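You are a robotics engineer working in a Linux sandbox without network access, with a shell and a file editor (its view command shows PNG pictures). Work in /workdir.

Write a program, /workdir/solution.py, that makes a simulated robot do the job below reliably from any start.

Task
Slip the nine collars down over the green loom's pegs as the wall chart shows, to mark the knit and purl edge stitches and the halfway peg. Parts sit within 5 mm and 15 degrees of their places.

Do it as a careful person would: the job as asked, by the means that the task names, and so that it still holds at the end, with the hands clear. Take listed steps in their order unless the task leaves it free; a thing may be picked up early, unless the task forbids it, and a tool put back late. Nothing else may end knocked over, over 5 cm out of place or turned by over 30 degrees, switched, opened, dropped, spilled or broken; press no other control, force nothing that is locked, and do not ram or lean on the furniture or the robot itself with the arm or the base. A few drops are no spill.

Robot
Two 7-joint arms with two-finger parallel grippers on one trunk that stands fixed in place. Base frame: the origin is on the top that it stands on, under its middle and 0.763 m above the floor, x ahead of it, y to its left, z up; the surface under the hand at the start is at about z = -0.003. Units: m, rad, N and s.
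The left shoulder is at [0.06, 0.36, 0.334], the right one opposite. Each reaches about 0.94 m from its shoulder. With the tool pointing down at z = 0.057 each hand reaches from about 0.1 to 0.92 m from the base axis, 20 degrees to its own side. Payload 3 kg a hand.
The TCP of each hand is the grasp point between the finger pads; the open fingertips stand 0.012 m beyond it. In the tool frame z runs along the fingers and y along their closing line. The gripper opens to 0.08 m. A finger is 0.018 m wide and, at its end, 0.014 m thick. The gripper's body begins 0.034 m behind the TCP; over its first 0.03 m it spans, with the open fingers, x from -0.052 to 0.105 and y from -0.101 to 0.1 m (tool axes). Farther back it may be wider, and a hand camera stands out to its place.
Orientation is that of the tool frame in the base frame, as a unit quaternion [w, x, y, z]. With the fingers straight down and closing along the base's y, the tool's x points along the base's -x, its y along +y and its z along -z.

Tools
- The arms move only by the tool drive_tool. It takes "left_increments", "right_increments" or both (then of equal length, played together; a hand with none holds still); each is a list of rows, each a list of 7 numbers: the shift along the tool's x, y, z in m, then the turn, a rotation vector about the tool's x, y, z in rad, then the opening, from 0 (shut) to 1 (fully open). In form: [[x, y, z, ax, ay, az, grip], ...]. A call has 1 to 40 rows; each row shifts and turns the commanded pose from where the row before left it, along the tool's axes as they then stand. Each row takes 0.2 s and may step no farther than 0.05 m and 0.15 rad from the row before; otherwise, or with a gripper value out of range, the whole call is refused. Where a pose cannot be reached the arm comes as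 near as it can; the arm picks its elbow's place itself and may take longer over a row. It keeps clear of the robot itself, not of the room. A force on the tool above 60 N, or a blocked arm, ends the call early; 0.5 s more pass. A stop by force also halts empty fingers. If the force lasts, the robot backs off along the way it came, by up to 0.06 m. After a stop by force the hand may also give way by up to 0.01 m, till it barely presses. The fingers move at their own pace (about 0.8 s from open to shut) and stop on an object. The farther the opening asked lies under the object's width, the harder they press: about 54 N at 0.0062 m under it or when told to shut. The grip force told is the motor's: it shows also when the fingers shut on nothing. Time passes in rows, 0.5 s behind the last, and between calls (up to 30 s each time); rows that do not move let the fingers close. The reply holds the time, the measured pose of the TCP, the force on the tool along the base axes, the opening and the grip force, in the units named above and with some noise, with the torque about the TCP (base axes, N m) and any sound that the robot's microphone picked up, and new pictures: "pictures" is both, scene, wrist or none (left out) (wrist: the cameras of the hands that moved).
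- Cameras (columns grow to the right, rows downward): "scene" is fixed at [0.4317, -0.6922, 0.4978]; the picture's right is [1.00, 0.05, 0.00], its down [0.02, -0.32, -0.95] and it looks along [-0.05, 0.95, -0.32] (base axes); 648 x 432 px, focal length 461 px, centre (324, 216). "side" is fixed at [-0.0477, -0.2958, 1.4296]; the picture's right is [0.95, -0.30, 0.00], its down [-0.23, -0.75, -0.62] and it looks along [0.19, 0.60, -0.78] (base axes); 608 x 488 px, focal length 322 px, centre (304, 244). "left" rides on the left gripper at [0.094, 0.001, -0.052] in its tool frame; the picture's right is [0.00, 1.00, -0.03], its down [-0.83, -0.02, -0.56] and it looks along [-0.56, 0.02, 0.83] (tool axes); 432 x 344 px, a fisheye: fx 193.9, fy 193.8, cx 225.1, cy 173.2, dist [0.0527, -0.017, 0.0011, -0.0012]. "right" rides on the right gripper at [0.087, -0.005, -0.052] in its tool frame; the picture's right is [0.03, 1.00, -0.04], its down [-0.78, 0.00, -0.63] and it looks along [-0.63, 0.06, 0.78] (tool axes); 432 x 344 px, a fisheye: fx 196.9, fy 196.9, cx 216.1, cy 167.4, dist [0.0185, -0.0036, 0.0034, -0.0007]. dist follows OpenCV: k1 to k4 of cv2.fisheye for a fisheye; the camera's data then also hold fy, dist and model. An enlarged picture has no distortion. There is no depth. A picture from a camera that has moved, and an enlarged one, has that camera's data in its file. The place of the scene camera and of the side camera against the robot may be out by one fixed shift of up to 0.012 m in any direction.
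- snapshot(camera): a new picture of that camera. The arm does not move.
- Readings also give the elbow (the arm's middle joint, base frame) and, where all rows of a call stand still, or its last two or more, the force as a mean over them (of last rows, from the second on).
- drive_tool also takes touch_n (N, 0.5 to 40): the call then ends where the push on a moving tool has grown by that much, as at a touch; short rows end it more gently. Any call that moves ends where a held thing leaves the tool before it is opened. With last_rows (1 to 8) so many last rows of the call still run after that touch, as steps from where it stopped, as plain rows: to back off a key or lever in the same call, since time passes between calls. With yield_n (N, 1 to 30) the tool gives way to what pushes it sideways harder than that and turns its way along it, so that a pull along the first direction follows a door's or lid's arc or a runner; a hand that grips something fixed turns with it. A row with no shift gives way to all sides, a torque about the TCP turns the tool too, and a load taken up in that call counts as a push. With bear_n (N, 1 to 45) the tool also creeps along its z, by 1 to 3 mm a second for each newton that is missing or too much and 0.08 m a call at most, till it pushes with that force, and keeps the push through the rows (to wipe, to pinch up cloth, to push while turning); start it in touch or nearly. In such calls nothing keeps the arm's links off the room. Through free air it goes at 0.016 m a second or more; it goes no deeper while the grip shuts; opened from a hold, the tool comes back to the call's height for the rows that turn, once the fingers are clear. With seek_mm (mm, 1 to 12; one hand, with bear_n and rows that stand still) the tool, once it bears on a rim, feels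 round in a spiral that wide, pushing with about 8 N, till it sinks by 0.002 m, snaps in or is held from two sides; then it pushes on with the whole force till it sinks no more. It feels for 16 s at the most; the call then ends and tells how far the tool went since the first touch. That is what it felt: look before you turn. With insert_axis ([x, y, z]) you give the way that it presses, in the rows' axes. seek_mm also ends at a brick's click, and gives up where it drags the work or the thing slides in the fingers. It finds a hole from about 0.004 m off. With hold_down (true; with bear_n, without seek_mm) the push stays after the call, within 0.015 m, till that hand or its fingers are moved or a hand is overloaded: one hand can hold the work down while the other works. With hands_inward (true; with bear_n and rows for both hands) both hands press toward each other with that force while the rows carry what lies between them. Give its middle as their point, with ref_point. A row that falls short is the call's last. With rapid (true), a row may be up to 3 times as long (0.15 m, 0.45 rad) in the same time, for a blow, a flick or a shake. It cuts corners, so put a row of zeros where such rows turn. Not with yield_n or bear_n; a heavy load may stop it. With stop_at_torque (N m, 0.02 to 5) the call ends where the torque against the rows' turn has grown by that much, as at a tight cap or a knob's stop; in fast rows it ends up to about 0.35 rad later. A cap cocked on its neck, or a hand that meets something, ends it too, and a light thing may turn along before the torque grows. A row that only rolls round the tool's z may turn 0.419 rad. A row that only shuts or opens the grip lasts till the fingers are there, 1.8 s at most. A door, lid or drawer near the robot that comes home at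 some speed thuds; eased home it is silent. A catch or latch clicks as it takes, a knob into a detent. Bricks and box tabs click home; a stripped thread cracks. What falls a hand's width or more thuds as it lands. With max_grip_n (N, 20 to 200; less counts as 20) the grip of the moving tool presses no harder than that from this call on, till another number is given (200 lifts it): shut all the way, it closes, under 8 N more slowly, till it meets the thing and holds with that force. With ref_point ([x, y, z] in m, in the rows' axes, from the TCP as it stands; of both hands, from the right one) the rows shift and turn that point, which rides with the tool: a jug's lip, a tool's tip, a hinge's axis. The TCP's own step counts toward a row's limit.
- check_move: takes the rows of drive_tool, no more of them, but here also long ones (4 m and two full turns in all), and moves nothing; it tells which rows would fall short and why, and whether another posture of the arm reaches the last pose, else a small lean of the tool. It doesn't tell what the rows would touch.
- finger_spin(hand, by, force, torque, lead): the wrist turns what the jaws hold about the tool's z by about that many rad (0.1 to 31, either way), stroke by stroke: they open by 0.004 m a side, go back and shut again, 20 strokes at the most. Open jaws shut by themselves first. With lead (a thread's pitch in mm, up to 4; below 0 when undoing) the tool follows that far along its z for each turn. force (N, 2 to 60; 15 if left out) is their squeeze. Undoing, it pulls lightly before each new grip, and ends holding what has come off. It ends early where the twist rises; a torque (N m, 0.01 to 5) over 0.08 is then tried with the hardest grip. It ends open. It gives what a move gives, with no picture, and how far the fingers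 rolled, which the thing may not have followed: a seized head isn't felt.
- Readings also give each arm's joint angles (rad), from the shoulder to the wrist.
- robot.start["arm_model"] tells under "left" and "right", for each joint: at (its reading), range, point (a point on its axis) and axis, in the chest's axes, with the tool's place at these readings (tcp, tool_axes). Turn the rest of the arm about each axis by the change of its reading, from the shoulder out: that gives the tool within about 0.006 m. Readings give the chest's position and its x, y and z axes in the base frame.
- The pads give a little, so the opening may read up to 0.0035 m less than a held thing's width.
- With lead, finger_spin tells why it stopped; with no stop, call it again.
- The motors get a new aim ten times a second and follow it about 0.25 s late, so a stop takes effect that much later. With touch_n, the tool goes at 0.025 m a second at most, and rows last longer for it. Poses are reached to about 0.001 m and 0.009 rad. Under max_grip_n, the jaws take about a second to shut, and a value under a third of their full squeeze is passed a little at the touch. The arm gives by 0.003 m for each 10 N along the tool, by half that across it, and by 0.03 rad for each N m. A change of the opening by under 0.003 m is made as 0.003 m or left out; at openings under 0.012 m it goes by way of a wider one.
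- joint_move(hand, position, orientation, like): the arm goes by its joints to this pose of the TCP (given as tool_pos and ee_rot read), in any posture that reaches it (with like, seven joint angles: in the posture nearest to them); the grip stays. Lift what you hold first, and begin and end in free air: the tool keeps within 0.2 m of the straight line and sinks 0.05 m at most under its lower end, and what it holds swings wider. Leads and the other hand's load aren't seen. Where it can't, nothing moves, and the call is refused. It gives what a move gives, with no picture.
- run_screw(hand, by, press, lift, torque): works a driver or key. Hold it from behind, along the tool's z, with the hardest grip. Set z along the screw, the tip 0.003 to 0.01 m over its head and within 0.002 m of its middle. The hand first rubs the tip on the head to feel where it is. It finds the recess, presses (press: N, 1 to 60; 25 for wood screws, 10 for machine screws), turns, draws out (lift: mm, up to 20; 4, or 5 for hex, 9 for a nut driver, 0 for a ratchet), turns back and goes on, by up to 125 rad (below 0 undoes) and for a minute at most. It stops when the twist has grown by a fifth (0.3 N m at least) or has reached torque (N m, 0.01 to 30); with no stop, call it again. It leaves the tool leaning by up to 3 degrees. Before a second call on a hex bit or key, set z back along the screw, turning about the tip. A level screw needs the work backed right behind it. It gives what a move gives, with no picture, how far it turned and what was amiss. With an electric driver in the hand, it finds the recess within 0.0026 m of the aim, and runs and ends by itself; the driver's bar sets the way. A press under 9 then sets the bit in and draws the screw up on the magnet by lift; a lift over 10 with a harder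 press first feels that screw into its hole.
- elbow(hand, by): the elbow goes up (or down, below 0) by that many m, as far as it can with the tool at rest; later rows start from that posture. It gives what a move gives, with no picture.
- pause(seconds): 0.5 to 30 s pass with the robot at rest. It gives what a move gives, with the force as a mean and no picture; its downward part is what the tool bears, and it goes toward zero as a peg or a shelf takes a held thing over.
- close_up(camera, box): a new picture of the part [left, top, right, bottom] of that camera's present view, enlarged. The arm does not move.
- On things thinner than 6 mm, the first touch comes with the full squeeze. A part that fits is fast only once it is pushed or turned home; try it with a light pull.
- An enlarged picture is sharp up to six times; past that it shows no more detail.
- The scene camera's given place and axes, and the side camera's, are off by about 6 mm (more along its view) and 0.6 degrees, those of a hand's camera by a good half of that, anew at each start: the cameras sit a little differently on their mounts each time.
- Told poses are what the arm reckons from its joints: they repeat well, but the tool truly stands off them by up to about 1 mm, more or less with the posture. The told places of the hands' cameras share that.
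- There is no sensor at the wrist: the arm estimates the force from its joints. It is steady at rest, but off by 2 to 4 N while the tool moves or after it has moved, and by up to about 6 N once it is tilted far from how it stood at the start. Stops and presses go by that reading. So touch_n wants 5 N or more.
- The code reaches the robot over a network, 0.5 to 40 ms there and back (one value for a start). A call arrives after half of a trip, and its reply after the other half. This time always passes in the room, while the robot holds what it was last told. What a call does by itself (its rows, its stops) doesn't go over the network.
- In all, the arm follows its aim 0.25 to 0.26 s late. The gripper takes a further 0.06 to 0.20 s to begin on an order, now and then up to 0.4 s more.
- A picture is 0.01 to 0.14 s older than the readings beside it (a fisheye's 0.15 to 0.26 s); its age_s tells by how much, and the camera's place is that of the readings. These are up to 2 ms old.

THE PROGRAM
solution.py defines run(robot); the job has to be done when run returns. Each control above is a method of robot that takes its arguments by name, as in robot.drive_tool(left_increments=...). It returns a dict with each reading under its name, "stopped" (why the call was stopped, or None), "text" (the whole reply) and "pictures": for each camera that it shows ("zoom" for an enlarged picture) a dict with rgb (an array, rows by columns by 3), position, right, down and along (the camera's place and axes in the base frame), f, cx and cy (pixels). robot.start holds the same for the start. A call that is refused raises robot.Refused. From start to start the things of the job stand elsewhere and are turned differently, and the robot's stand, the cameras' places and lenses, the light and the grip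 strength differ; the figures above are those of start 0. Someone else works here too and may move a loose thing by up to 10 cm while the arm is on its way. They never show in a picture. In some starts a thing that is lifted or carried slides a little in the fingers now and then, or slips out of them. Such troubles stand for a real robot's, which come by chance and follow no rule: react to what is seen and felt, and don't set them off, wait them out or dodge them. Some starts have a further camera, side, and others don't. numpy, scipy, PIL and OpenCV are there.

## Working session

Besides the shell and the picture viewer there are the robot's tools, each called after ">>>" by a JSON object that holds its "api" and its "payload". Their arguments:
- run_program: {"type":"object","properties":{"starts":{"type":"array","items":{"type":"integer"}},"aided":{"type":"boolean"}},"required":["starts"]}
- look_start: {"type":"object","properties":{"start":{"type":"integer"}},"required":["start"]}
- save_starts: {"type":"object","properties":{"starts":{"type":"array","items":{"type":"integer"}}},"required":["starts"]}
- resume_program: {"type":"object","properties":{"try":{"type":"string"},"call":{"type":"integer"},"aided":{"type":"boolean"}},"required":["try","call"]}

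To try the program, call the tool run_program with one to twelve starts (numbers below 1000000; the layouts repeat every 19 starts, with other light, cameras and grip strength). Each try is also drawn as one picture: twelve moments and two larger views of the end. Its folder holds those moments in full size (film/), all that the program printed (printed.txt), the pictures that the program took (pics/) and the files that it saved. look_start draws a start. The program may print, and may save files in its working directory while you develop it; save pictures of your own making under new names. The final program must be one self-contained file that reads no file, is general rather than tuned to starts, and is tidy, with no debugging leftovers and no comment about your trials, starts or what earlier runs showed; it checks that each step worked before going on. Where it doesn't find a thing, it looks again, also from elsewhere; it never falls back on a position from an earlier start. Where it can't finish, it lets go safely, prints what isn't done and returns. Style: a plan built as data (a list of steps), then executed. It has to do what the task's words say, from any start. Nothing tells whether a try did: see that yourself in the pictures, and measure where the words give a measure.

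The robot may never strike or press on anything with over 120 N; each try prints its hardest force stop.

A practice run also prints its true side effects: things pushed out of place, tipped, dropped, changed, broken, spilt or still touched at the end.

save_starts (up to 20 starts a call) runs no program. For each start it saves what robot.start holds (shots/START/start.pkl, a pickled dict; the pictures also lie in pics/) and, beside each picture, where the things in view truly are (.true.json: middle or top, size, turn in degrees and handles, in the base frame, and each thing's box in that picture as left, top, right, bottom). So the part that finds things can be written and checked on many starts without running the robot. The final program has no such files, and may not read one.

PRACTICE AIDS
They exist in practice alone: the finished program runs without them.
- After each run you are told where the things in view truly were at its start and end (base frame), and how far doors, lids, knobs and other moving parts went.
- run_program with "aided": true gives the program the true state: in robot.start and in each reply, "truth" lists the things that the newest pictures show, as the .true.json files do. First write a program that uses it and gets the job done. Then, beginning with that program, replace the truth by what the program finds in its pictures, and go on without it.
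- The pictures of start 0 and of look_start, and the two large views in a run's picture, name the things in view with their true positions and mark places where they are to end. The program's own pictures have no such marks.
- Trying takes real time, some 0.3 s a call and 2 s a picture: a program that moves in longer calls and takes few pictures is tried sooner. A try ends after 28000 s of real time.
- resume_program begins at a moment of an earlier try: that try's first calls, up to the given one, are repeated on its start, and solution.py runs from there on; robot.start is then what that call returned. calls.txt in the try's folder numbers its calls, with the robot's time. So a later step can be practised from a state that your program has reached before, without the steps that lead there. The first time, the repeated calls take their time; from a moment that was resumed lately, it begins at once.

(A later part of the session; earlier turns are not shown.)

```bash
cd /workdir && cat src/p1*.py src/p2*.py
```

```text
"""Slip nine collars over the pegs of the serpentine loom, as the wall chart shows."""
from contextlib import suppress
from dataclasses import dataclass, replace
from functools import cached_property
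from itertools import islice, product

import cv2
import numpy as np
from scipy import ndimage, optimize
from scipy.spatial import KDTree
from scipy.spatial.transform import Rotation

MM = 0.001
UP = np.array([0.0, 0.0, 1.0])
GRAIN = 0.02 ** 2  # edge energy that counts as picture noise

# The wall chart: which peg gets which mark, counted from the arrow, and the marks' colours.
CHART = {1: "knit", 2: "purl", 3: "knit", 4: "purl",
         134: "knit", 135: "purl", 136: "knit", 137: "purl", 69: "halfway"}
COLOURS = {"knit": "purple", "purl": "white", "halfway": "orange"}

# Shapes at nominal size; the scale of the set is measured on the loom.
# RAIL holds peg places 0 to 68 about the loom's middle; places 69 to 137 lie opposite them.
# Place 0 bears the arrow instead of a peg.
RAIL = MM * np.array([
    (49.8, -51.8), (67.4, -53.6), (84.8, -54.2), (102.9, -53.3), (120.7, -51.2), (138.0, -48.1),
    (155.1, -43.4), (170.7, -37.4), (186.0, -31.0), (201.1, -22.9), (215.4, -13.8), (228.9, -3.5),
    (241.0, 8.5), (251.3, 22.2), (259.2, 37.0), (264.3, 53.7), (264.4, 70.6), (259.8, 86.6),
    (251.6, 101.4), (239.6, 113.4), (225.2, 122.2), (208.4, 128.6), (191.9, 132.7), (175.1, 134.0),
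    (159.3, 133.9), (142.3, 132.2), (125.0, 129.3), (108.9, 125.4), (92.4, 119.8), (76.5, 112.8),
    (61.4, 104.1), (47.9, 93.3), (34.7, 81.3), (22.7, 68.1), (12.0, 54.5), (3.6, 39.5),
    (-5.6, 22.8), (-12.6, 6.4), (-19.0, -10.6), (-27.1, -26.4), (-36.6, -41.4), (-47.5, -55.2),
    (-59.9, -68.0), (-73.4, -79.3), (-88.3, -88.6), (-104.5, -96.0), (-120.0, -101.1),
    (-137.3, -105.0), (-154.4, -107.7), (-171.2, -108.9), (-188.3, -107.6), (-204.4, -103.3),
    (-219.6, -96.0), (-231.5, -83.4), (-236.4, -68.3), (-233.8, -51.0), (-226.0, -36.2),
    (-215.2, -23.1), (-202.5, -12.0), (-188.2, -2.5), (-173.3, 5.6), (-156.9, 12.6), (-141.9, 18.3),
    (-124.5, 22.7), (-106.6, 25.5), (-88.9, 26.2), (-71.7, 26.2), (-53.8, 26.0), (-41.9, 37.1)])
PLACES = np.concatenate([RAIL, -RAIL])
HALF, COUNT = len(RAIL), len(PLACES)
MIDDLE_PEG = 37  # it and the peg opposite flank the loom's middle
HEAD_R, HEAD_Z, RAIL_R, RAIL_Z = 2.5 * MM, 33.1 * MM, 8 * MM, 11.5 * MM
COLLAR_R, MOUTH_R, COLLAR_H = 6 * MM, 3.8 * MM, 8 * MM
STAND_SIZE, STAND_Z, PIN_Z, PIN_R = np.array([164.3, 66.1]) * MM, 12.2 * MM, 22.7 * MM, 2.2 * MM
PINS = 16 * MM * np.array([(along, 1 if along % 2 else -1) for along in range(-4, 5)])

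# The fingers, in the tool frame.
FULL_GAP, TIP_Z, FINGER_HALF_WIDTH, FINGER_THICK = 80 * MM, 12.2 * MM, 9 * MM, 14.4 * MM
HAND_BALLS = MM * np.array([*((0, y, -50, 30) for y in range(-100, 101, 50)),  # x, y, z, radius
                            (110, 0, -50, 30), (0, 0, -280, 70)])
HAND_CORNERS = MM * np.array([(-9, 0, 12.2), (-54, 0, -39), (-18, 0, -37)])  # tip, box, body
PAD_EDGES = MM * np.array([
    [(8.75, 9.36, -4.5), (8.75, 9.36, 8.0)], [(7.0, 7.75, -5.9), (-7.0, 7.75, -5.9)],
    [(7.5, 2.0, 10.82), (7.5, 8.5, 10.95)], [(-8.75, 1.5, -5.2), (-8.75, 7.0, -5.36)]])

# The collars are soft: they are gripped by position, so that their holes stay open.
SQUEEZES = MM * np.array([1.55, 1.9, 1.7, 2.3])
PLAY, RELEASE_PLAY, TIP_LIFT = 4 * MM, 6 * MM, 1.5 * MM
RIGHTING_TILT = 0.84  # turns a collar that lay on its side far enough to fall on its face

TRIES, ROUNDS, PATIENCE = 4, 3, 40  # tries of an action, rounds through the plan, setbacks in all


class Failed(Exception):
    """A step did not work."""


class OutOfReach(Failed):
    """The arm in use cannot get to a place."""


class Slipped(Failed):
    """The fingers felt their hold give way."""


# ---------------------------------------------------------------- geometry and pictures

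def norm(v):
    return np.linalg.norm(v, axis=-1)


def unit(v):
    return v / (norm(v)[..., None] + 1e-12)


def heading(angle):
    return np.array([np.cos(angle), np.sin(angle), 0.0])


def at_height(point, z):
    return np.array([point[0], point[1], z])


def turn(vector):
    return Rotation.from_rotvec(vector).as_matrix()


def tool_axes(yaw, tilt=0.0):
    """Fingers down, the camera facing along yaw; tilt raises the camera's side."""
    return turn([0, 0, yaw]) @ turn([0, tilt, 0]) @ np.diag([-1.0, 1.0, -1.0])


def lattice(reach, step):
    """All offsets within +-reach along x, y and z."""
    axes = [step * np.arange(-round(r / step), round(r / step) + 1) for r in reach]
    return np.stack(np.meshgrid(*axes, indexing="ij"), -1)


class View:
    """A picture with its camera's place and axes, and the tool pose it was taken from."""

    def __init__(self, picture, place, axes, tcp=None, tool=None):
        self.picture, self.rgb = picture, np.asarray(picture["rgb"], np.uint8)
        self.place, self.axes, self.tcp, self.tool = place, axes, tcp, tool

    def project(self, points):
        lens, v = self.picture, (points - self.place) @ self.axes.T
        if "dist" in lens:
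            radius = norm(v[..., :2]) + 1e-12
            angle = np.arctan2(radius, v[..., 2])
            gain = angle * np.polyval([*lens["dist"][::-1], 1], angle ** 2) / radius
        else:
            gain = 1 / np.maximum(v[..., 2], 1e-4)
        focal = [lens["f"], lens.get("fy", lens["f"])]
        return v[..., :2] * gain[..., None] * focal + [lens["cx"] - 0.5, lens["cy"] - 0.5]

    def shows(self, points, margin=2):
        pixels = self.project(points)
        return ((pixels > margin) & (pixels < np.array(self.rgb.shape[1::-1]) - 1 - margin)).all(-1)

    @staticmethod
    def read(image, pixels):
        """The image's channels at these pixels."""
        where = np.moveaxis(pixels[..., ::-1], -1, 0)
        return np.stack([ndimage.map_coordinates(image[..., c], where, order=1, mode="nearest")
                         for c in range(image.shape[2])], -1)

    @cached_property
    def tone(self):
        return np.log(cv2.GaussianBlur(self.rgb.astype(np.float32), (0, 0), 1.0) + 15)

    def tones(self, points):
        return self.read(self.tone, self.project(points))

    @cached_property
    def edges(self):
        """Per pixel: the colour edge's doubled direction (two channels) and its energy."""
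        gx = cv2.Sobel(self.tone, -1, 1, 0, scale=1 / 8)
        gy = cv2.Sobel(self.tone, -1, 0, 1, scale=1 / 8)
        xx, yy, xy = (gx * gx).sum(-1), (gy * gy).sum(-1), (gx * gy).sum(-1)
        return np.dstack([xx - yy, 2 * xy, xx + yy])

    @cached_property
    def directions(self):
        """The doubled directions, of length near 1 where an edge stands out of the local noise."""
        energy = self.edges[..., 2]
        noise = ndimage.minimum_filter(cv2.blur(energy, (9, 9)), 41)
        return self.edges[..., :2] / (energy + np.clip(3 * noise, GRAIN / 16, GRAIN))[..., None]

    def trace(self, outline):
        """Pixels of an outline (points, tangents), its normals there, and these doubled."""
        points, tangents = outline
        pixels = self.project(points)
        tx, ty = unit(self.project(points + 1e-5 * tangents) - pixels).T
        return pixels, np.stack([-ty, tx], -1), np.stack([ty * ty - tx * tx, -2 * tx * ty], -1)

    def match(self, outline, shifts, slack=0):
        """How well the outline lies on edges (up to 1) when moved by each of these shifts."""
        pixels, _, doubled = self.trace(outline)
        pixels = np.rint(np.clip(pixels, -300, 800)).astype(int)
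        kernel = np.zeros((*np.ptp(pixels, axis=0)[::-1] + 1, 2), np.float32)
        np.add.at(kernel, tuple((pixels - pixels.min(0)).T[::-1]), doubled / len(pixels))
        middle = outline[0].mean(0)
        moves = self.project(middle + shifts) - self.project(middle)
        moves = np.rint(np.clip(moves, -200, 200)).astype(int)
        low, high = moves.reshape(-1, 2).min(0) - slack, moves.reshape(-1, 2).max(0) + slack
        window = cv2.warpAffine(self.directions, np.c_[np.eye(2), -pixels.min(0) - low],
                                (np.ptp(pixels, axis=0) + 1 + high - low).tolist())
        total = cv2.matchTemplate(window, kernel, cv2.TM_CCORR)
        total = 0.9 * ndimage.maximum_filter(total, 2 * slack + 1) + 0.1 * total
        return total[moves[..., 1] - low[1], moves[..., 0] - low[0]]


def agreement(views, outline):
    """The mean match of outline(view) where it is."""
    return float(np.mean([view.match(outline(view), np.zeros((1, 3))) for view in views]))


def best_shift(views, outline, reach, step):
    """The shift that lays outline(view) on the edges of all views, and its match."""
    shifts = lattice(reach, step).reshape(-1, 3)
    match = np.mean([view.match(outline(view), shifts, 1) for view in views], 0)
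    return shifts[match.argmax()], float(match.max())


def drift(view, outline, reach):
    """The shift across the line of sight that lays an outline on the edges, and its match."""
    shifts = lattice([*reach, 0], 0.1 * MM).reshape(-1, 3) @ view.axes
    match = view.match(outline, shifts)
    return shifts[match.argmax()], float(match.max())


def fit_outline(views, outline, guess, spread, searches=(5, 3, 2)):
    """Adjust the parameters of outline(view, x), known to +-spread, to the nearest edges."""
    guess, spread = np.asarray(guess, float), np.asarray(spread, float)
    change = np.zeros(len(guess))
    for search in searches:
        x, rows, misses, weights = guess + change * spread, [], [], []
        steps = np.linspace(-search, search, 31)
        for view in views:
            shape = outline(view, x)
            pixels, normals, doubled = view.trace(shape)
            edges = view.read(view.edges, pixels[:, None] + steps[:, None] * normals[:, None])
            energy = np.maximum((edges[..., :2] * doubled[:, None]).sum(-1), 1e-9)
            peak = steps[(np.sqrt(energy) * np.exp(-0.5 * (steps / search) ** 2)).argmax(1)]
            energy *= abs(steps - peak[:, None]) <= 1.5
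            strength = energy.max(1)
            crest = np.maximum(energy - 0.6 * strength[:, None], 0)
            misses.append(crest @ steps / crest.sum(1))
            weights.append(view.shows(shape[0]) * strength / (strength + GRAIN))
            rows.append(np.stack([
                ((view.project(outline(view, x + 1e-3 * dx)[0]) - pixels) * normals).sum(-1) / 1e-3
                for dx in np.diag(spread)], -1))
        rows, misses, weights = map(np.concatenate, (rows, misses, weights))
        step = np.zeros(len(guess))
        for width in search * np.array([1, 0.5, 0.3, 0.3]):
            weighted = rows.T * weights / (1 + ((misses - rows @ step) / width) ** 2)
            step = np.linalg.solve(weighted @ rows + np.eye(len(guess)), weighted @ misses - change)
        change += step
    return guess + change * spread


def pad_outline(side, gap):
    """The edges of one black finger pad, in the tool frame."""
    start, span = PAD_EDGES[:, 0], PAD_EDGES[:, 1] - PAD_EDGES[:, 0]
    points = start + np.linspace(0, 1, 12)[:, None, None] * span + [0, gap / 2, 0]
    return points.reshape(-1, 3) * [1, side, 1], np.tile(unit(span), (12, 1)) * [1, side, 1]


def arc(centre, radius, first, second, angles):
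    cos, sin = np.cos(angles)[:, None], np.sin(angles)[:, None]
    return centre + radius * (cos * first + sin * second), cos * second - sin * first


def joined(parts):
    return tuple(map(np.concatenate, zip(*parts)))


def peg_outline(view, head, scale, stem=True):
    """The silhouette of a peg's ball head and, if wanted, of its tapered stem."""
    sight = unit(head - view.place)
    across = unit(np.cross(sight, UP))
    parts = [arc(head, HEAD_R * scale, across, np.cross(across, sight),
                 np.linspace(-0.6, np.pi + 0.6, 18 if stem else 40))]
    if stem:
        depth = np.linspace(5, 17, 6)[:, None] * MM
        parts += [(head + scale * (side * (1.55 * MM + 0.025 * depth) * across - depth * UP),
                   np.tile(UP, (6, 1))) for side in (-1, 1)]
    return joined(parts)


# ---------------------------------------------------------------- arms

class Arm:
    """One arm with its gripper and hand camera."""

    def __init__(self, robot, name):
        self.robot, self.name, self.reading = robot, name, robot.start
        self.side, self.key = 1 if name == "left" else -1, name + "_increments"
        self.shoulder = np.add(robot.start["arm_model"][name]["point"][0],
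                               robot.start["chest position"])
        self.aim, self.aim_axes = self.tcp, self.axes  # the commanded pose, as far as it is known
        self.aim_doubt, self.aim_samples = MM, 1
        self.yaw = float(np.arctan2(-self.axes[1, 0], -self.axes[0, 0]))
        self.tilt, self.opening, self.resting = 0.0, FULL_GAP, True
        self.lens = robot.start["pictures"][name]
        self.told_place = (self.lens["position"] - self.tcp) @ self.axes
        self.told_axes = self.camera_axes(self.lens) @ self.axes
        self.eye_place, self.eye_axes, self.calibrated = self.told_place, self.told_axes, False

    @staticmethod
    def camera_axes(picture):
        return Rotation.from_matrix([picture[k] for k in ("right", "down", "along")]).as_matrix()

    @property
    def tcp(self):
        return np.array(self.reading[self.name + "_tool_pos"])

    @property
    def axes(self):
        return Rotation.from_quat(np.roll(self.reading[self.name + "_ee_rot"], -1)).as_matrix()

    @property
    def gap(self):
        return self.reading[self.name + "_finger_gap"]

    def bearing(self, point):
        return float(np.arctan2(point[1] - self.shoulder[1], point[0] - self.shoulder[0]))

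    def yaws(self, point, count):
        """The yaws that the wrist can take over this point."""
        return self.bearing(point) - 0.8 * self.side + np.linspace(-2.3, 2.3, count)

    def strain(self, point):
        """How far the point lies outside the ring in which the arm works at ease."""
        return max(abs(norm((point - self.shoulder)[:2]) - 0.54) - 0.2, 0.0)

    def allows(self, tcp, yaw, tilt=0.0):
        """Whether the hand can be there, clear of the mast and both arms' bases."""
        balls = tcp + HAND_BALLS[:, :3] @ tool_axes(yaw, tilt).T
        columns = np.array([np.zeros(2), self.shoulder[:2], self.shoulder[:2] * [1, -1]])
        room = norm(np.maximum(balls[:, None, :2] - columns, [0, -np.inf])) - [0.06, 0.095, 0.095]
        return self.strain(tcp) < 0.045 and (room > HAND_BALLS[:, 3:]).all()

    def can_take(self, poses):
        """Whether the arm can travel to the first of these poses and on through the others."""
        rows, _ = self.rows(self.route(*poses[0]) + poses[1:], pace=0.2, turn_pace=0.6)
        return "would fall short" not in self.robot.check_move(**{self.key: rows})["text"]

    def vantage(self, point, beyond, swing, tilt, sides):
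        """Poses with the TCP about so far beyond the point and so far to either side of it."""
        wanted = self.bearing(point) + swing
        shifts = lattice([0.1, 0.1, 0], 0.025).reshape(-1, 3)
        options = sorted(product(shifts, self.yaws(point, 24)),
                         key=lambda option: norm(option[0]) + 0.01 * abs(option[1] - wanted))
        options = ([(point + shift + beyond * heading(yaw) + side * heading(yaw + np.pi / 2),
                     yaw, tilt) for side in sides] for shift, yaw in options)
        allowed = (poses for poses in options if all(self.allows(*pose) for pose in poses))
        for poses in islice(allowed, 0, 60, 3):
            poses.sort(key=lambda pose: norm(pose[0] - self.aim))
            if self.can_take(poses):
                return poses
        raise OutOfReach("a place to look at is out of reach")

    def route(self, tcp, yaw, tilt):
        """Waypoints to a pose that turn the hand only well in front of the robot."""
        ends = [(self.aim, self.yaw, self.tilt), (np.array(tcp), yaw, tilt)]
        if abs(yaw - self.yaw) < 0.3 and norm(tcp - self.aim) < 0.1:
            return ends[1:]
        return [(np.maximum(place, [0.26, -1, -1]), *angles)
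                for place, *angles in ends if place[0] < 0.26] + ends[1:]

    def rows(self, waypoints, pace, turn_pace=0.11):
        """Rows of drive_tool through waypoints (tcp, yaw, tilt) from the commanded pose."""
        rows, place, axes = [], self.aim, self.aim_axes
        start = np.array([*self.aim, self.yaw, self.tilt])
        for tcp, yaw, tilt in waypoints:
            end = np.array([*tcp, yaw, tilt])
            count = int(max(norm((end - start)[:3]) / pace, norm((end - start)[3:]) / turn_pace))
            for pose in np.linspace(start, end, count + 2)[1:]:
                spin = Rotation.from_matrix(axes.T @ tool_axes(*pose[3:])).as_rotvec()
                spin *= min(1.0, 1.3 * turn_pace / (norm(spin) + 1e-12))
                row = np.r_[(pose[:3] - place) @ axes, spin, self.opening / FULL_GAP]
                rows.append(row.tolist())
                place, axes = pose[:3], axes @ turn(spin)
            start = end
        return rows, axes

    def follow(self, waypoints, pace=0.03, **options):
        """Drive through the waypoints; returns the failure that stopped the arm, or None."""
        rows, axes = self.rows(waypoints, pace)
        begun = self.yaw
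        for first in range(0, len(rows), 40):
            self.reading = self.robot.drive_tool(**{self.key: rows[first:first + 40]}, **options)
            if self.reading["stopped"]:
                break
        self.aim_doubt = np.hypot(self.aim_doubt, 0.005 * norm(waypoints[-1][0] - self.aim))
        self.aim, self.yaw, self.tilt = waypoints[-1]
        self.aim_axes, self.resting = axes, False
        askew = Rotation.from_matrix(axes.T @ self.axes).magnitude()
        if self.reading["stopped"] or norm(self.tcp - self.aim) > 5 * MM or askew > 0.05:
            stopped = self.reading["stopped"] or "the arm fell short"
            self.take_aim_from_reading((begun + self.yaw) / 2)
            return (Slipped if "left the tool" in stopped else Failed)(stopped)
        return None

    def take_aim_from_reading(self, rough_yaw):
        self.aim, self.aim_axes, self.aim_doubt, self.aim_samples = self.tcp, self.axes, 5 * MM, 0
        yaw = np.arctan2(-self.axes[0, 1], self.axes[1, 1])
        self.yaw = rough_yaw + (yaw - rough_yaw + np.pi) % (2 * np.pi) - np.pi
        self.tilt = float(np.arcsin(self.axes[2, 0]))

    def go(self, waypoints, pace=0.03):
        stopped = self.follow(waypoints, pace)
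        if stopped:
            raise stopped

    def rise(self, z):
        if self.aim[2] < z - 2 * MM:
            self.go([(at_height(self.aim, z), self.yaw, self.tilt)], 0.012)

    def travel(self, tcp, yaw, tilt=0.0):
        self.go(self.route(tcp, yaw, tilt))

    def lower(self, tcp, pace=2 * MM):
        """Feel down to a place from right above it; returns how far above it the tool stopped."""
        self.rest()
        for _ in range(TRIES):
            way = [(place, self.yaw, self.tilt) for place in (at_height(tcp, self.aim[2]), tcp)]
            stopped = self.follow(way, pace, touch_n=8)
            self.rest()
            if not isinstance(stopped, Slipped):
                break
        return self.tcp[2] - tcp[2]

    def rest(self):
        """Let the arm settle, and learn from the reading where it is commanded to be."""
        if not self.resting:
            self.reading, self.resting = self.robot.pause(seconds=0.6), True
            trust = 1 / (1 + (0.5 * MM / self.aim_doubt) ** 2)
            self.aim = self.aim + trust * (self.tcp - self.aim)
            self.aim_doubt *= np.sqrt(1 - trust)
            self.aim_samples = min(self.aim_samples + 1, 6)
            askew = Rotation.from_matrix(self.aim_axes.T @ self.axes).as_rotvec()
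            self.aim_axes = self.aim_axes @ turn(askew / self.aim_samples)

    def grip(self, opening):
        """Move the fingers; True once they are there and, if they shut, press on something."""
        shutting, self.opening = opening < self.opening, opening
        self.reading = self.robot.drive_tool(**{self.key: [[0.0] * 6 + [opening / FULL_GAP]] * 3})
        if self.reading["stopped"]:
            self.take_aim_from_reading(self.yaw)
        return self.settles(pressing=shutting)

    def settles(self, pressing):
        """Wait for the fingers to reach their opening and, if asked, to press steadily there."""
        gaps = []
        for _ in range(10):
            felt = self.reading[self.name + "_gripper_force"] > 0.45
            there = abs(self.gap - self.opening) < 1.5 * MM and (felt or not pressing)
            gaps = gaps[-2:] + [self.gap] if there else []
            if len(gaps) >= (3 if pressing else 1) and np.ptp(gaps) < 0.25 * MM:
                return True
            self.reading = self.robot.pause(seconds=0.7)
        return False

    def view_of(self, picture):
        tool = self.camera_axes(picture).T @ self.told_axes
        tcp = picture["position"] - tool @ self.told_place
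        return View(picture, tcp + tool @ self.eye_place, self.eye_axes @ tool.T, tcp, tool)

    def snapshot(self):
        self.rest()
        return self.view_of(self.robot.snapshot(camera=self.name)["pictures"][self.name])

    def look(self, point, radius):
        """An enlarged view of what lies within radius of the point."""
        self.rest()
        camera = View(self.lens, self.tcp + self.axes @ self.eye_place, self.eye_axes @ self.axes.T)
        angle = np.arctan2(radius, norm(point - camera.place))
        half = int(np.clip(self.lens["f"] * angle, 24, 150))
        middle = np.clip(camera.project(point), half, np.array(camera.rgb.shape[1::-1]) - half)
        box = [int(v) for v in (*(middle - half), *(middle + half))]
        return self.view_of(self.robot.close_up(camera=self.name, box=box)["pictures"]["zoom"])

    def look_at_hold(self, held):
        return self.look(self.tcp + self.axes @ held.centre, 0.03)

    def look_from(self, poses, point, radius):
        for pose in poses:
            self.travel(*pose)
            yield self.look(point, radius)

    def look_down(self, point, swing):
        """A view of about a hand's length around the point, from right above it."""
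        poses = self.vantage(point + 0.125 * UP, 0.074, swing, tilt=0.3, sides=[0])
        return next(self.look_from(poses, point, 0.105))

    def look_twice(self, point, radius, swing):
        """Two close views of the point from places side by side."""
        poses = self.vantage(point + 0.065 * UP, 0.04, swing, tilt=0.0, sides=[-0.028, 0.028])
        return list(self.look_from(poses, point, radius))

    def calibrate(self):
        """Correct the camera's mounting by where it sees the open finger pads."""
        pads = [pad_outline(side, FULL_GAP - 0.1 * MM) for side in (1, -1)]
        pictures = [self.look(self.tcp + self.axes @ points.mean(0), 21 * MM).picture
                    for points, _ in pads]
        place, axes, match = fit_mounting(pictures, pads, self.told_place, self.told_axes)
        if match < 0.6:
            raise Failed(f"the {self.name} camera does not make out its fingers")
        self.eye_place, self.eye_axes, self.calibrated = place, axes, True


def fit_mounting(pictures, pads, place, axes):
    """The camera's place and axes in the tool frame that explain pictures of the two pads."""
    views = {View(picture, place, axes): pad for picture, pad in zip(pictures, pads)}

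    def outline(view, x):
        points, tangents = views[view]
        return points @ turn(x[3:]).T + x[:3], tangents

    shift, _ = best_shift(views, views.get, [15 * MM, 9 * MM, 15 * MM], 0.3 * MM)
    x = fit_outline(views, outline, [*shift, 0, 0, 0], [2 * MM] * 3 + [0.003] * 3)
    match = min(agreement([view], lambda v: outline(v, x)) for view in views)
    return (place - x[:3]) @ turn(x[3:]), axes @ turn(x[3:]), match
```

```bash
cd /workdir && cat src/p3*.py src/p4*.py src/p5*.py
```

```text
# ---------------------------------------------------------------- the loom and the stand

@dataclass
class Placing:
    """Where a flat shape lies, how it is turned and how large it is."""
    centre: np.ndarray
    yaw: float
    scale: float

    def points(self, shape):
        return self.centre + self.scale * shape @ turn([0, 0, self.yaw])[:, :2].T


class Loom(Placing):
    """The loom; its centre is at the height of the peg heads."""

    @property
    def heads(self):
        return self.points(PLACES)

    @property
    def table_z(self):
        return self.centre[2] - HEAD_Z * self.scale

    @property
    def rails(self):
        """Points along the middle of the rails' tops."""
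        points = self.points(np.r_[PLACES, (PLACES + np.roll(PLACES, 1, 0)) / 2])
        return points + (RAIL_Z - HEAD_Z) * self.scale * UP

    @property
    def body(self):
        """Points along the rails and on the webs that join the loom's tips to its middle."""
        web = np.linspace(PLACES[HALF - 2:HALF + 1], PLACES[[39, 36, 33]], 8).reshape(-1, 2)
        return np.r_[self.rails, self.points(np.r_[web, -web])]

    def seat(self, peg):
        """The middle of a collar that is right down on this peg."""
        return self.heads[peg] + (RAIL_Z + COLLAR_H / 2 - HEAD_Z) * self.scale * UP

    def fitted(self, measured, rescale):
        """The loom that lies best on the measured heads {place: point}."""
        seen = np.array(list(measured.values()))
        model, flat = PLACES[list(measured)] @ [1, 1j], seen[:, :2] @ [1, 1j]
        spread = model - model.mean()
        gain = np.vdot(spread, flat) / np.vdot(spread, spread)
        gain = gain if rescale else gain / abs(gain) * self.scale
        centre = flat.mean() - gain * model.mean()
        return Loom(np.array([centre.real, centre.imag, np.median(seen[:, 2])]),
                    float(np.angle(gain)), float(abs(gain)))

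    def around(self, point, reach):
        return [int(i) for i in np.flatnonzero(norm((self.heads - point)[:, :2]) < reach)]


class Stand(Placing):
    """The collar stand; its centre is on its top."""

    @property
    def pins(self):
        return self.points(PINS) + (PIN_Z - STAND_Z) * self.scale * UP

    @property
    def top(self):
        grid = np.meshgrid(np.linspace(-0.5, 0.5, 56), np.linspace(-0.5, 0.5, 23))
        return self.points(STAND_SIZE * np.stack(grid, -1).reshape(-1, 2))

    def covers(self, point):
        offset = (point - self.centre) @ turn([0, 0, self.yaw])
        return (abs(offset[:2]) < self.scale * STAND_SIZE / 2 + MM).all()

    def outline(self):
        corners = self.points(STAND_SIZE / 2 * [(1, 1), (-1, 1), (-1, -1), (1, -1)])
        return joined([(np.linspace(a, b, count), np.tile(unit(b - a), (count, 1)))
                       for a, b, count in zip(corners, np.roll(corners, -1, 0), (50, 25) * 2)])

    def pin_outline(self):
        radius, angles = 0.85 * PIN_R * self.scale, np.arange(12) * np.pi / 6
        return joined([arc(pin, radius, *np.eye(3)[:2], angles) for pin in self.pins])

    def refined(self, views):
        """The stand laid on its edges in closer views, turned so that its pins match, or None."""
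        def stand(x):
            return Stand(at_height(x, self.centre[2]), x[2], self.scale)

        def match(candidate):
            return agreement(views, lambda view: candidate.pin_outline())

        x = fit_outline(views, lambda view, x: stand(x).outline(), [*self.centre[:2], self.yaw],
                        [4 * MM, 4 * MM, 0.05], (15, 8, 3))
        best = max(stand(x), stand(x + [0, 0, np.pi]), key=match)
        return best if match(best) > 0.25 else None

    def tracked(self, views, place):
        """The stand shifted to where close views of a place show its edges and pins."""
        points, tangents = joined([self.outline(), self.pin_outline()])
        near = norm(points - place) < 0.033
        if near.sum() < 30:
            return self
        shift, match = best_shift(views, lambda view: (points[near], tangents[near]),
                                  [6 * MM, 6 * MM, 1.2 * MM], 0.4 * MM)
        return replace(self, centre=self.centre + shift * [1, 1, 0]) if match > 0.5 else self


class Ground:
    """A wide view laid flat on a level plane."""
    STEP = 2.5 * MM

    def __init__(self, view, z):
        self.points = at_height(view.place, z) + lattice([0.4, 0.55, 0], self.STEP)[:, :, 0]
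        sight = (self.points - view.place) @ view.tool
        self.seen = view.shows(self.points) & (-sight[..., 0] < 2 * sight[..., 2])
        tone = view.tones(self.points)
        self.red, self.green, self.blue = np.moveaxis(tone - np.median(tone[self.seen], 0), -1, 0)

    @cached_property
    def room(self):
        """Per cell: how far the bare table top extends around it."""
        tint = cv2.blur(np.hypot(self.red - self.green, self.blue - self.green), (3, 3))
        bare = (tint < 0.25) & (ndimage.gaussian_gradient_magnitude(self.green, 1) < 0.05)
        return ndimage.distance_transform_edt(bare & self.seen) * self.STEP

    def read(self, image, points):
        cells = np.moveaxis((points - self.points[0, 0])[..., :2] / self.STEP, -1, 0)
        return ndimage.map_coordinates(image, cells, order=1)

    def locate(self, mask, shape, weights, scales):
        """Centre, yaw and scale at which weighted points cover the mask best, and how well."""
        wide, fine = (cv2.GaussianBlur(np.float32(mask & self.seen), (0, 0), s) for s in (3, 1.5))
        half, guesses = int(1.2 * norm(shape).max() / self.STEP), []
        for yaw in np.radians(np.arange(-180, 0, 3)):
            for scale in scales:
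                cells = Placing(np.zeros(3), yaw, scale / self.STEP).points(shape)[:, :2]
                kernel = np.zeros((2 * half + 1, 2 * half + 1), np.float32)
                np.add.at(kernel, tuple(np.rint(cells + half).astype(int).T), weights)
                cover = cv2.filter2D(wide, -1, kernel, borderType=cv2.BORDER_CONSTANT)
                centre = self.points.reshape(-1, 3)[cover.argmax()]
                guesses.append((cover.max(), [*centre[:2], yaw, scale]))

        def miss(x, image):
            return -weights @ self.read(image, Placing(at_height(x, 0), *x[2:]).points(shape))

        x = np.array(max(guesses)[1])
        for image in (wide, fine):
            simplex = np.vstack([x, x + np.diag([0.004, 0.004, 0.02, 0.02])])
            best = optimize.minimize(miss, x, args=(image,), method="Nelder-Mead",
                                     options={"initial_simplex": simplex})
            x = best.x
        return x[:2], x[2], x[3], -best.fun


def find_loom(view, table_z):
    """The rough place of the green loom in a wide view from above, or None."""
    ground = Ground(view, table_z + RAIL_Z)
    green = ground.green - ground.blue > np.maximum(0.3, 3 * (ground.red - ground.green))
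    weights = np.ones(COUNT) / COUNT
    centre, yaw, scale, cover = ground.locate(green, PLACES, weights, (0.92, 1, 1.08))
    if cover < 0.55 or not 0.8 < scale < 1.2:
        return None
    return Loom(at_height(centre, table_z + HEAD_Z * scale), yaw, scale)


def find_stand(view, loom):
    """The rough place of the brown stand near the loom in a wide view from above, or None."""
    scale, z = loom.scale, loom.table_z + STAND_Z * loom.scale
    ground = Ground(view, z)
    brown = (ground.red - ground.green > 0.08) & (ground.red - ground.blue > 0.12)
    brown &= (ground.green < -0.15) & (ground.points[..., 0] > 0)
    brown &= norm(ground.points - loom.centre) < 0.42
    shape = lattice([*STAND_SIZE / 2 + 12 * MM, 0], 3 * MM).reshape(-1, 3)[:, :2]
    inside = (abs(shape) < STAND_SIZE / 2).all(1)
    weights = inside / inside.sum() - ~inside / (~inside).sum()
    centre, yaw, _, cover = ground.locate(brown, shape, weights, [scale])
    return Stand(at_height(centre, z), yaw, scale) if cover > 0.45 else None


def peg_near(views, head, scale):
    """The shift to the likeliest peg right by this head, and its match."""
    return best_shift(views, lambda view: peg_outline(view, head, scale),
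                      [1.8 * MM, 1.8 * MM, 1.2 * MM], 0.3 * MM)


def places_at(end):
    """The places on both sides of the tip peg that comes before this end place."""
    return [(end + i) % COUNT for i in range(-6, 6)]


def measure_pegs(views, loom, end, reach):
    """The heads {place: point} that all views show at one end, within reach of the loom's.

    The rails' pegs look alike when counted one off; the tip peg settles which is which.
    """
    heads, scale, places = loom.heads, loom.scale, places_at(end)
    shifts = lattice(reach, 1 * MM).reshape(-1, 3)
    weights, match = {end: 0, (end - 1) % COUNT: 3}, 0
    for view, place in product(views, places):
        slack = round(0.8 * MM * view.picture["f"] / norm(heads[place] - view.place))
        outline = peg_outline(view, heads[place], scale)
        match = match + weights.get(place, 1) * view.match(outline, shifts, slack)
    heads, measured = heads + shifts[match.argmax()], {}
    for place in places:
        shift, match = peg_near(views, heads[place], scale)
        head = fit_outline(views, lambda view, x: peg_outline(view, x, scale, stem=False),
                           heads[place] + shift, [1 * MM] * 3, (3, 2))
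        worst = min(agreement([view], lambda v: peg_outline(v, head, scale)) for view in views)
        if match > 0.5 and worst > 0.3:
            measured[place] = head
    return measured if peg_near(views, heads[end - 1], scale)[1] > 0.35 else {}


# ---------------------------------------------------------------- the collars

CIRCLE = np.arange(24) * np.pi / 12
SIDE_ON = 1.15  # from this slant on, a collar's hole no longer shows
POSES = [UP, *(heading(a) for a in np.arange(10) * np.pi / 10),
         *(unit(heading(a) + UP) for a in np.arange(10) * np.pi / 5)]


@dataclass(eq=False)
class Collar:
    """A collar's pose, with its colour and its outline's match once it has been measured."""
    centre: np.ndarray
    axis: np.ndarray
    scale: float
    colour: str = None
    match: float = 0.0

    @property
    def upright(self):
        return abs(self.axis[2]) > np.cos(0.3)

    @property
    def half_height(self):
        return self.extent(UP) / 2

    def extent(self, direction):
        cos = min(abs(self.axis @ direction), 1.0)
        return self.scale * (COLLAR_H * cos + 2 * COLLAR_R * np.sqrt(1 - cos ** 2))

    def overlaps(self, other):
        return norm((other.centre - self.centre)[:2]) < 7.5 * MM

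    def resting_at(self, view, z):
        """The collar moved along the line of sight till it rests on a surface of this height."""
        sight = self.centre - view.place
        drop = z + self.half_height - view.place[2]
        return replace(self, centre=view.place + sight * drop / sight[2])

    def facing(self, view):
        """Its axis and its radius toward the camera, the direction across, and the view's slant."""
        eye = unit(view.place - self.centre)
        axis = self.axis if self.axis @ eye > 0 else -self.axis
        near = unit(eye - (eye @ axis) * axis)
        return axis, near, np.cross(axis, near), np.arccos(min(eye @ axis, 1.0))

    def outline(self, view, slant=None):
        """Its silhouette and, unless the slant is side-on, its near face with the hole."""
        axis, near, across, own_slant = self.facing(view)
        slant = own_slant if slant is None else slant
        radius, half = COLLAR_R * self.scale, COLLAR_H * self.scale / 2 * axis
        front = np.linspace(-1.35, 1.35, 14)
        parts = [arc(self.centre + half, radius, -near, across, front),
                 arc(self.centre - half, radius, near, across, front)]
        along = np.linspace(-0.8, 0.8, 9 if slant > 0.6 else 3)[:, None] * half
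        parts += [(self.centre + side * radius * across + along, np.tile(axis, (len(along), 1)))
                  for side in (-1, 1)]
        if slant < SIDE_ON:
            parts += [arc(self.centre + half, radius, near, across, front[1::2]),
                      arc(self.centre + half, MOUTH_R * self.scale, near, across, CIRCLE)]
        return joined(parts)

    def surface(self, view):
        """Points on its near face, or on its side where that shows more."""
        axis, near, across, slant = self.facing(view)
        half = COLLAR_H * self.scale / 2 * axis
        if slant < 0.8:
            return arc(self.centre + half, 0.84 * COLLAR_R * self.scale, near, across, CIRCLE)[0]
        return joined([arc(self.centre + part * half, COLLAR_R * self.scale, near, across,
                           np.linspace(-0.7, 0.7, 8)) for part in (-0.6, 0, 0.6)])[0]

    def tint(self, views, enough=0.5):
        """The colour of its surface in these views, if enough of it has that of a collar."""
        tones = np.concatenate([view.tones(self.surface(view)) for view in views])
        red, blue = tones[:, 0] - tones[:, 1], tones[:, 2] - tones[:, 1]
        if np.mean((blue > 0.25) & (blue > red) & (red > 0)) > enough:
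            return "purple"
        if np.mean((red > 0.35) & (red - blue > 0.7)) > enough:
            return "orange"
        return "white" if np.mean((abs(red) < 0.22) & (abs(blue + 0.11) < 0.29)) > 0.5 else None

    def blending(self, view):
        """On how many sides its own tone goes on beyond it, as with a pattern and not a thing."""
        around = np.stack([arc(self.centre, radius, *view.axes[:2], CIRCLE)[0]
                           for radius in np.linspace(1.5, 2.7, 10) * COLLAR_R * self.scale])
        unlike = norm(view.tones(around) - np.median(view.tones(self.surface(view)), 0))
        return np.mean(unlike.min(0) < 0.2)

    def stands_out(self, views):
        return self.match > 0.63 or np.mean([self.blending(view) for view in views]) < 0.36

    def support(self, view):
        """How well its outline lies on edges; its weakest side, or its hole, counts half."""
        pixels, _, doubled = view.trace(self.outline(view))
        hits = (view.read(view.directions, pixels) * doubled).sum(-1)
        bearings = unit(pixels - view.project(self.centre))
        sides = np.exp(6 * bearings @ bearings.T)
        weakest = (sides @ hits / sides.sum(1)).min()
        if self.facing(view)[3] < SIDE_ON:
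            weakest = min(weakest, hits[-len(CIRCLE):].mean())
        return (hits.mean() + weakest) / 2

    def refined(self, views):
        """The collar laid on the nearest edges; only several views can change its height."""
        _, near, across, _ = self.facing(views[0])

        def collar(x):
            return Collar(self.centre + x[:3], unit(self.axis + x[3] * near + x[4] * across),
                          self.scale)

        rise, searches = (MM, (6, 4, 2)) if len(views) > 1 else (0.1 * MM, (4, 3, 2))
        slants = {view: self.facing(view)[3] for view in views}
        found = collar(fit_outline(views, lambda view, x: collar(x).outline(view, slants[view]),
                                   np.zeros(5), [MM, MM, rise, 0.1, 0.1], searches))
        return replace(found, colour=found.tint(views),
                       match=float(np.mean([found.support(view) for view in views])))


def likeliest(views, guesses):
    """The collar that fits the views best, from one rough guess for each of POSES."""
    others = sorted(guesses[1:], key=lambda guess: -guess.match)[:2]
    upright, *others = (guess.refined(views) for guess in [guesses[0], *others])
    other = max(others, key=lambda collar: collar.match)
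    return other if other.match > upright.match + 0.1 else upright


def find_collars(view, centre, scale):
    """The collars that a view from above shows on the level around centre."""
    shifts, peaks, found = lattice([20 * MM, 20 * MM, 0], 0.4 * MM)[:, :, 0], [], []
    for middle in centre + lattice([0.08, 0.08, 0], 0.04).reshape(-1, 3):
        match = np.max([view.match(Collar(middle, axis, scale).outline(view), shifts)
                        for axis in POSES], 0) * view.shows(middle + shifts, 12)
        best = (match > 0.45) & (match == ndimage.maximum_filter(match, 15))
        peaks += zip(match[best], middle + shifts[best])
    for _, place in sorted(peaks, key=lambda peak: -peak[0])[:40]:
        if all(norm(place - other.centre) > 7 * MM for other in found):
            collar = measure_collar([view], place, [2.5 * MM, 2.5 * MM, 0], scale)
            if collar:
                found.append(collar)
    return found


def measure_collar(views, place, reach, scale, enough=0.33):
    """The collar that the views show within reach of the place, or None."""
    guesses = []
    for axis in POSES:
        shift, match = best_shift(views, Collar(place, axis, scale).outline, reach, 0.5 * MM)
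        guesses.append(Collar(place + shift, axis, scale, match=match))
    collar = likeliest(views, guesses)
    return collar if collar.colour and collar.match > enough else None


def colour_on(views, seat, scale):
    """The colour of the collar that is down at this seat on a peg, or None."""
    shift, match = best_shift(views, Collar(seat + MM * UP, UP, scale).outline,
                              [1.6 * MM, 1.6 * MM, 3.2 * MM], 0.4 * MM)
    collar = Collar(seat + MM * UP + shift, UP, scale).refined(views)
    off = collar.centre - seat
    down = match > 0.4 and norm(off[:2]) < 3 * MM and off[2] < 6 * MM
    return collar.tint(views, enough=0.3) if down else None


def measure_hold(view, held, gap):
    """How far a collar held upright has shifted and leans in the fingers, and the match."""
    centre, closing, found = view.tcp + view.tool @ held.centre, view.tool[:, 1], []
    scale = 0.96 * held.scale  # its rounded edges shorten the silhouette
    flattening = 1 - min((gap + 0.5 * MM) / (2 * COLLAR_R * scale), 1)
    for lean in np.linspace(-0.6, 0.6, 13):
        axis = view.tool @ [np.sin(lean), 0, np.cos(lean)]
        points, tangents = Collar(centre, axis, scale).outline(view, SIDE_ON)
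        aside = (points - centre) @ closing
        points -= flattening * aside[:, None] * closing
        free = abs(aside) < 0.85 * COLLAR_R * scale
        shift, match = drift(view, (points[free], tangents[free]), [0.6 * MM, 5 * MM])
        found.append((shift, lean, match))
    return max(found, key=lambda fit: fit[2] - 0.2 * abs(fit[1]))


def hangs_on_pad(view, held, gap):
    """Whether a collar that was held upright has gone along with one of the opened fingers."""
    aside = np.array([0, gap / 2 - COLLAR_R * held.scale, 0])
    fits = (measure_hold(view, replace(held, centre=held.centre + side * aside), gap)
            for side in (1, -1))
    return any(match > 0.72 and norm(shift) < 2.5 * MM for shift, _, match in fits)


# ---------------------------------------------------------------- room for the fingers

@dataclass
class Grasp:
    """A pose of the upright tool around a collar."""
    tcp: np.ndarray
    yaw: float
    span: float   # of the collar between the fingers, as it lies
    width: float  # once the fingers have turned it straight
    merit: float
    firm: bool = True


def posts(tops, radius):
    """Obstacles as upright posts: rows of x, y, the top's z and the radius."""
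    return np.c_[np.reshape(tops, (-1, 3)), np.full(len(tops), radius)]


def clearance(obstacles, tcp, yaw, span, width):
    """The least room between the obstacles and the fingers as they close from span to width."""
    x, y, z = ((obstacles[:, :3] - tcp) @ tool_axes(yaw)).T
    inner = (width - SQUEEZES[0]) / 2
    outer = (span + PLAY) / 2 + FINGER_THICK + 0.5 * np.maximum(-z - 5 * MM, 0)
    beyond = np.stack([abs(x) - FINGER_HALF_WIDTH, np.maximum(inner - abs(y), abs(y) - outer)], -1)
    distance = norm(np.maximum(beyond, 0)) + np.minimum(beyond.max(-1), 0)
    return np.min(distance - obstacles[:, 3], initial=4 * MM)


def plan_grasp(arm, collar, obstacles, offsets, wanted_yaw, avoided_yaws=()):
    """The roomiest grasp with the collar at one of these offsets along the tool's x, or None.

    Offsets near the first are preferred. A collar that is not upright is gripped across its
    axis or, failing that, by its faces.
    """
    foot = collar.centre[2] - collar.half_height
    z = max(foot + TIP_LIFT, collar.centre[2] - 2.5 * MM) + TIP_Z
    distance = norm(obstacles[:, :2] - collar.centre[:2])
    near = obstacles[(3.5 * MM < distance) & (distance < 0.05) & (obstacles[:, 2] > foot + 4 * MM)]
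    grasps = []
    for yaw in arm.yaws(collar.centre, 93):
        span = width = 2 * COLLAR_R * collar.scale
        cost = 0.15 * MM * abs(yaw - wanted_yaw)
        cost += 2 * MM * sum(abs(np.sin(yaw - avoided)) < 0.25 for avoided in avoided_yaws)
        if not collar.upright:
            closing = heading(yaw + np.pi / 2)
            askew, span = abs(collar.axis @ closing), collar.extent(closing)
            width = width if askew < 0.45 else COLLAR_H * collar.scale
            cost += np.interp(askew, [0, 0.45, 0.8, 1], [0, 6.5 * MM, 6.5 * MM, 4.5 * MM])
        for offset in offsets:
            tcp = at_height(collar.centre + offset * heading(yaw), z)
            room = clearance(near, tcp, yaw, span, width)
            if room > -2.5 * MM and arm.allows(tcp, yaw):
                merit = min(room, 3 * room - 2 * MM) - cost - 0.4 * abs(offset - offsets[0])
                merit -= max(abs(offset) - 4.5 * MM, 0)  # only the pads' edges would hold it
                grasps.append(Grasp(tcp, yaw, span, width, merit))
    return max(grasps, key=lambda grasp: grasp.merit, default=None)


def plan_pinch(arm, collar, z, *around):
    """A grasp of what a collar between the rails shows above the height z, or None.

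    It either brings the collar out or squeezes it through to the table.
    """
    if collar.centre[2] + collar.half_height < z + 1 * MM:
        return None
    top = Collar(collar.centre, UP, 0.85 * collar.scale)
    top.centre = at_height(collar.centre, z - TIP_LIFT + top.half_height)
    grasp = plan_grasp(arm, top, *around)
    if not grasp or grasp.merit < -4 * MM:
        return None
    span = collar.extent(heading(grasp.yaw + np.pi / 2))
    return replace(grasp, span=span, merit=grasp.merit - 20 * MM, firm=False)
```

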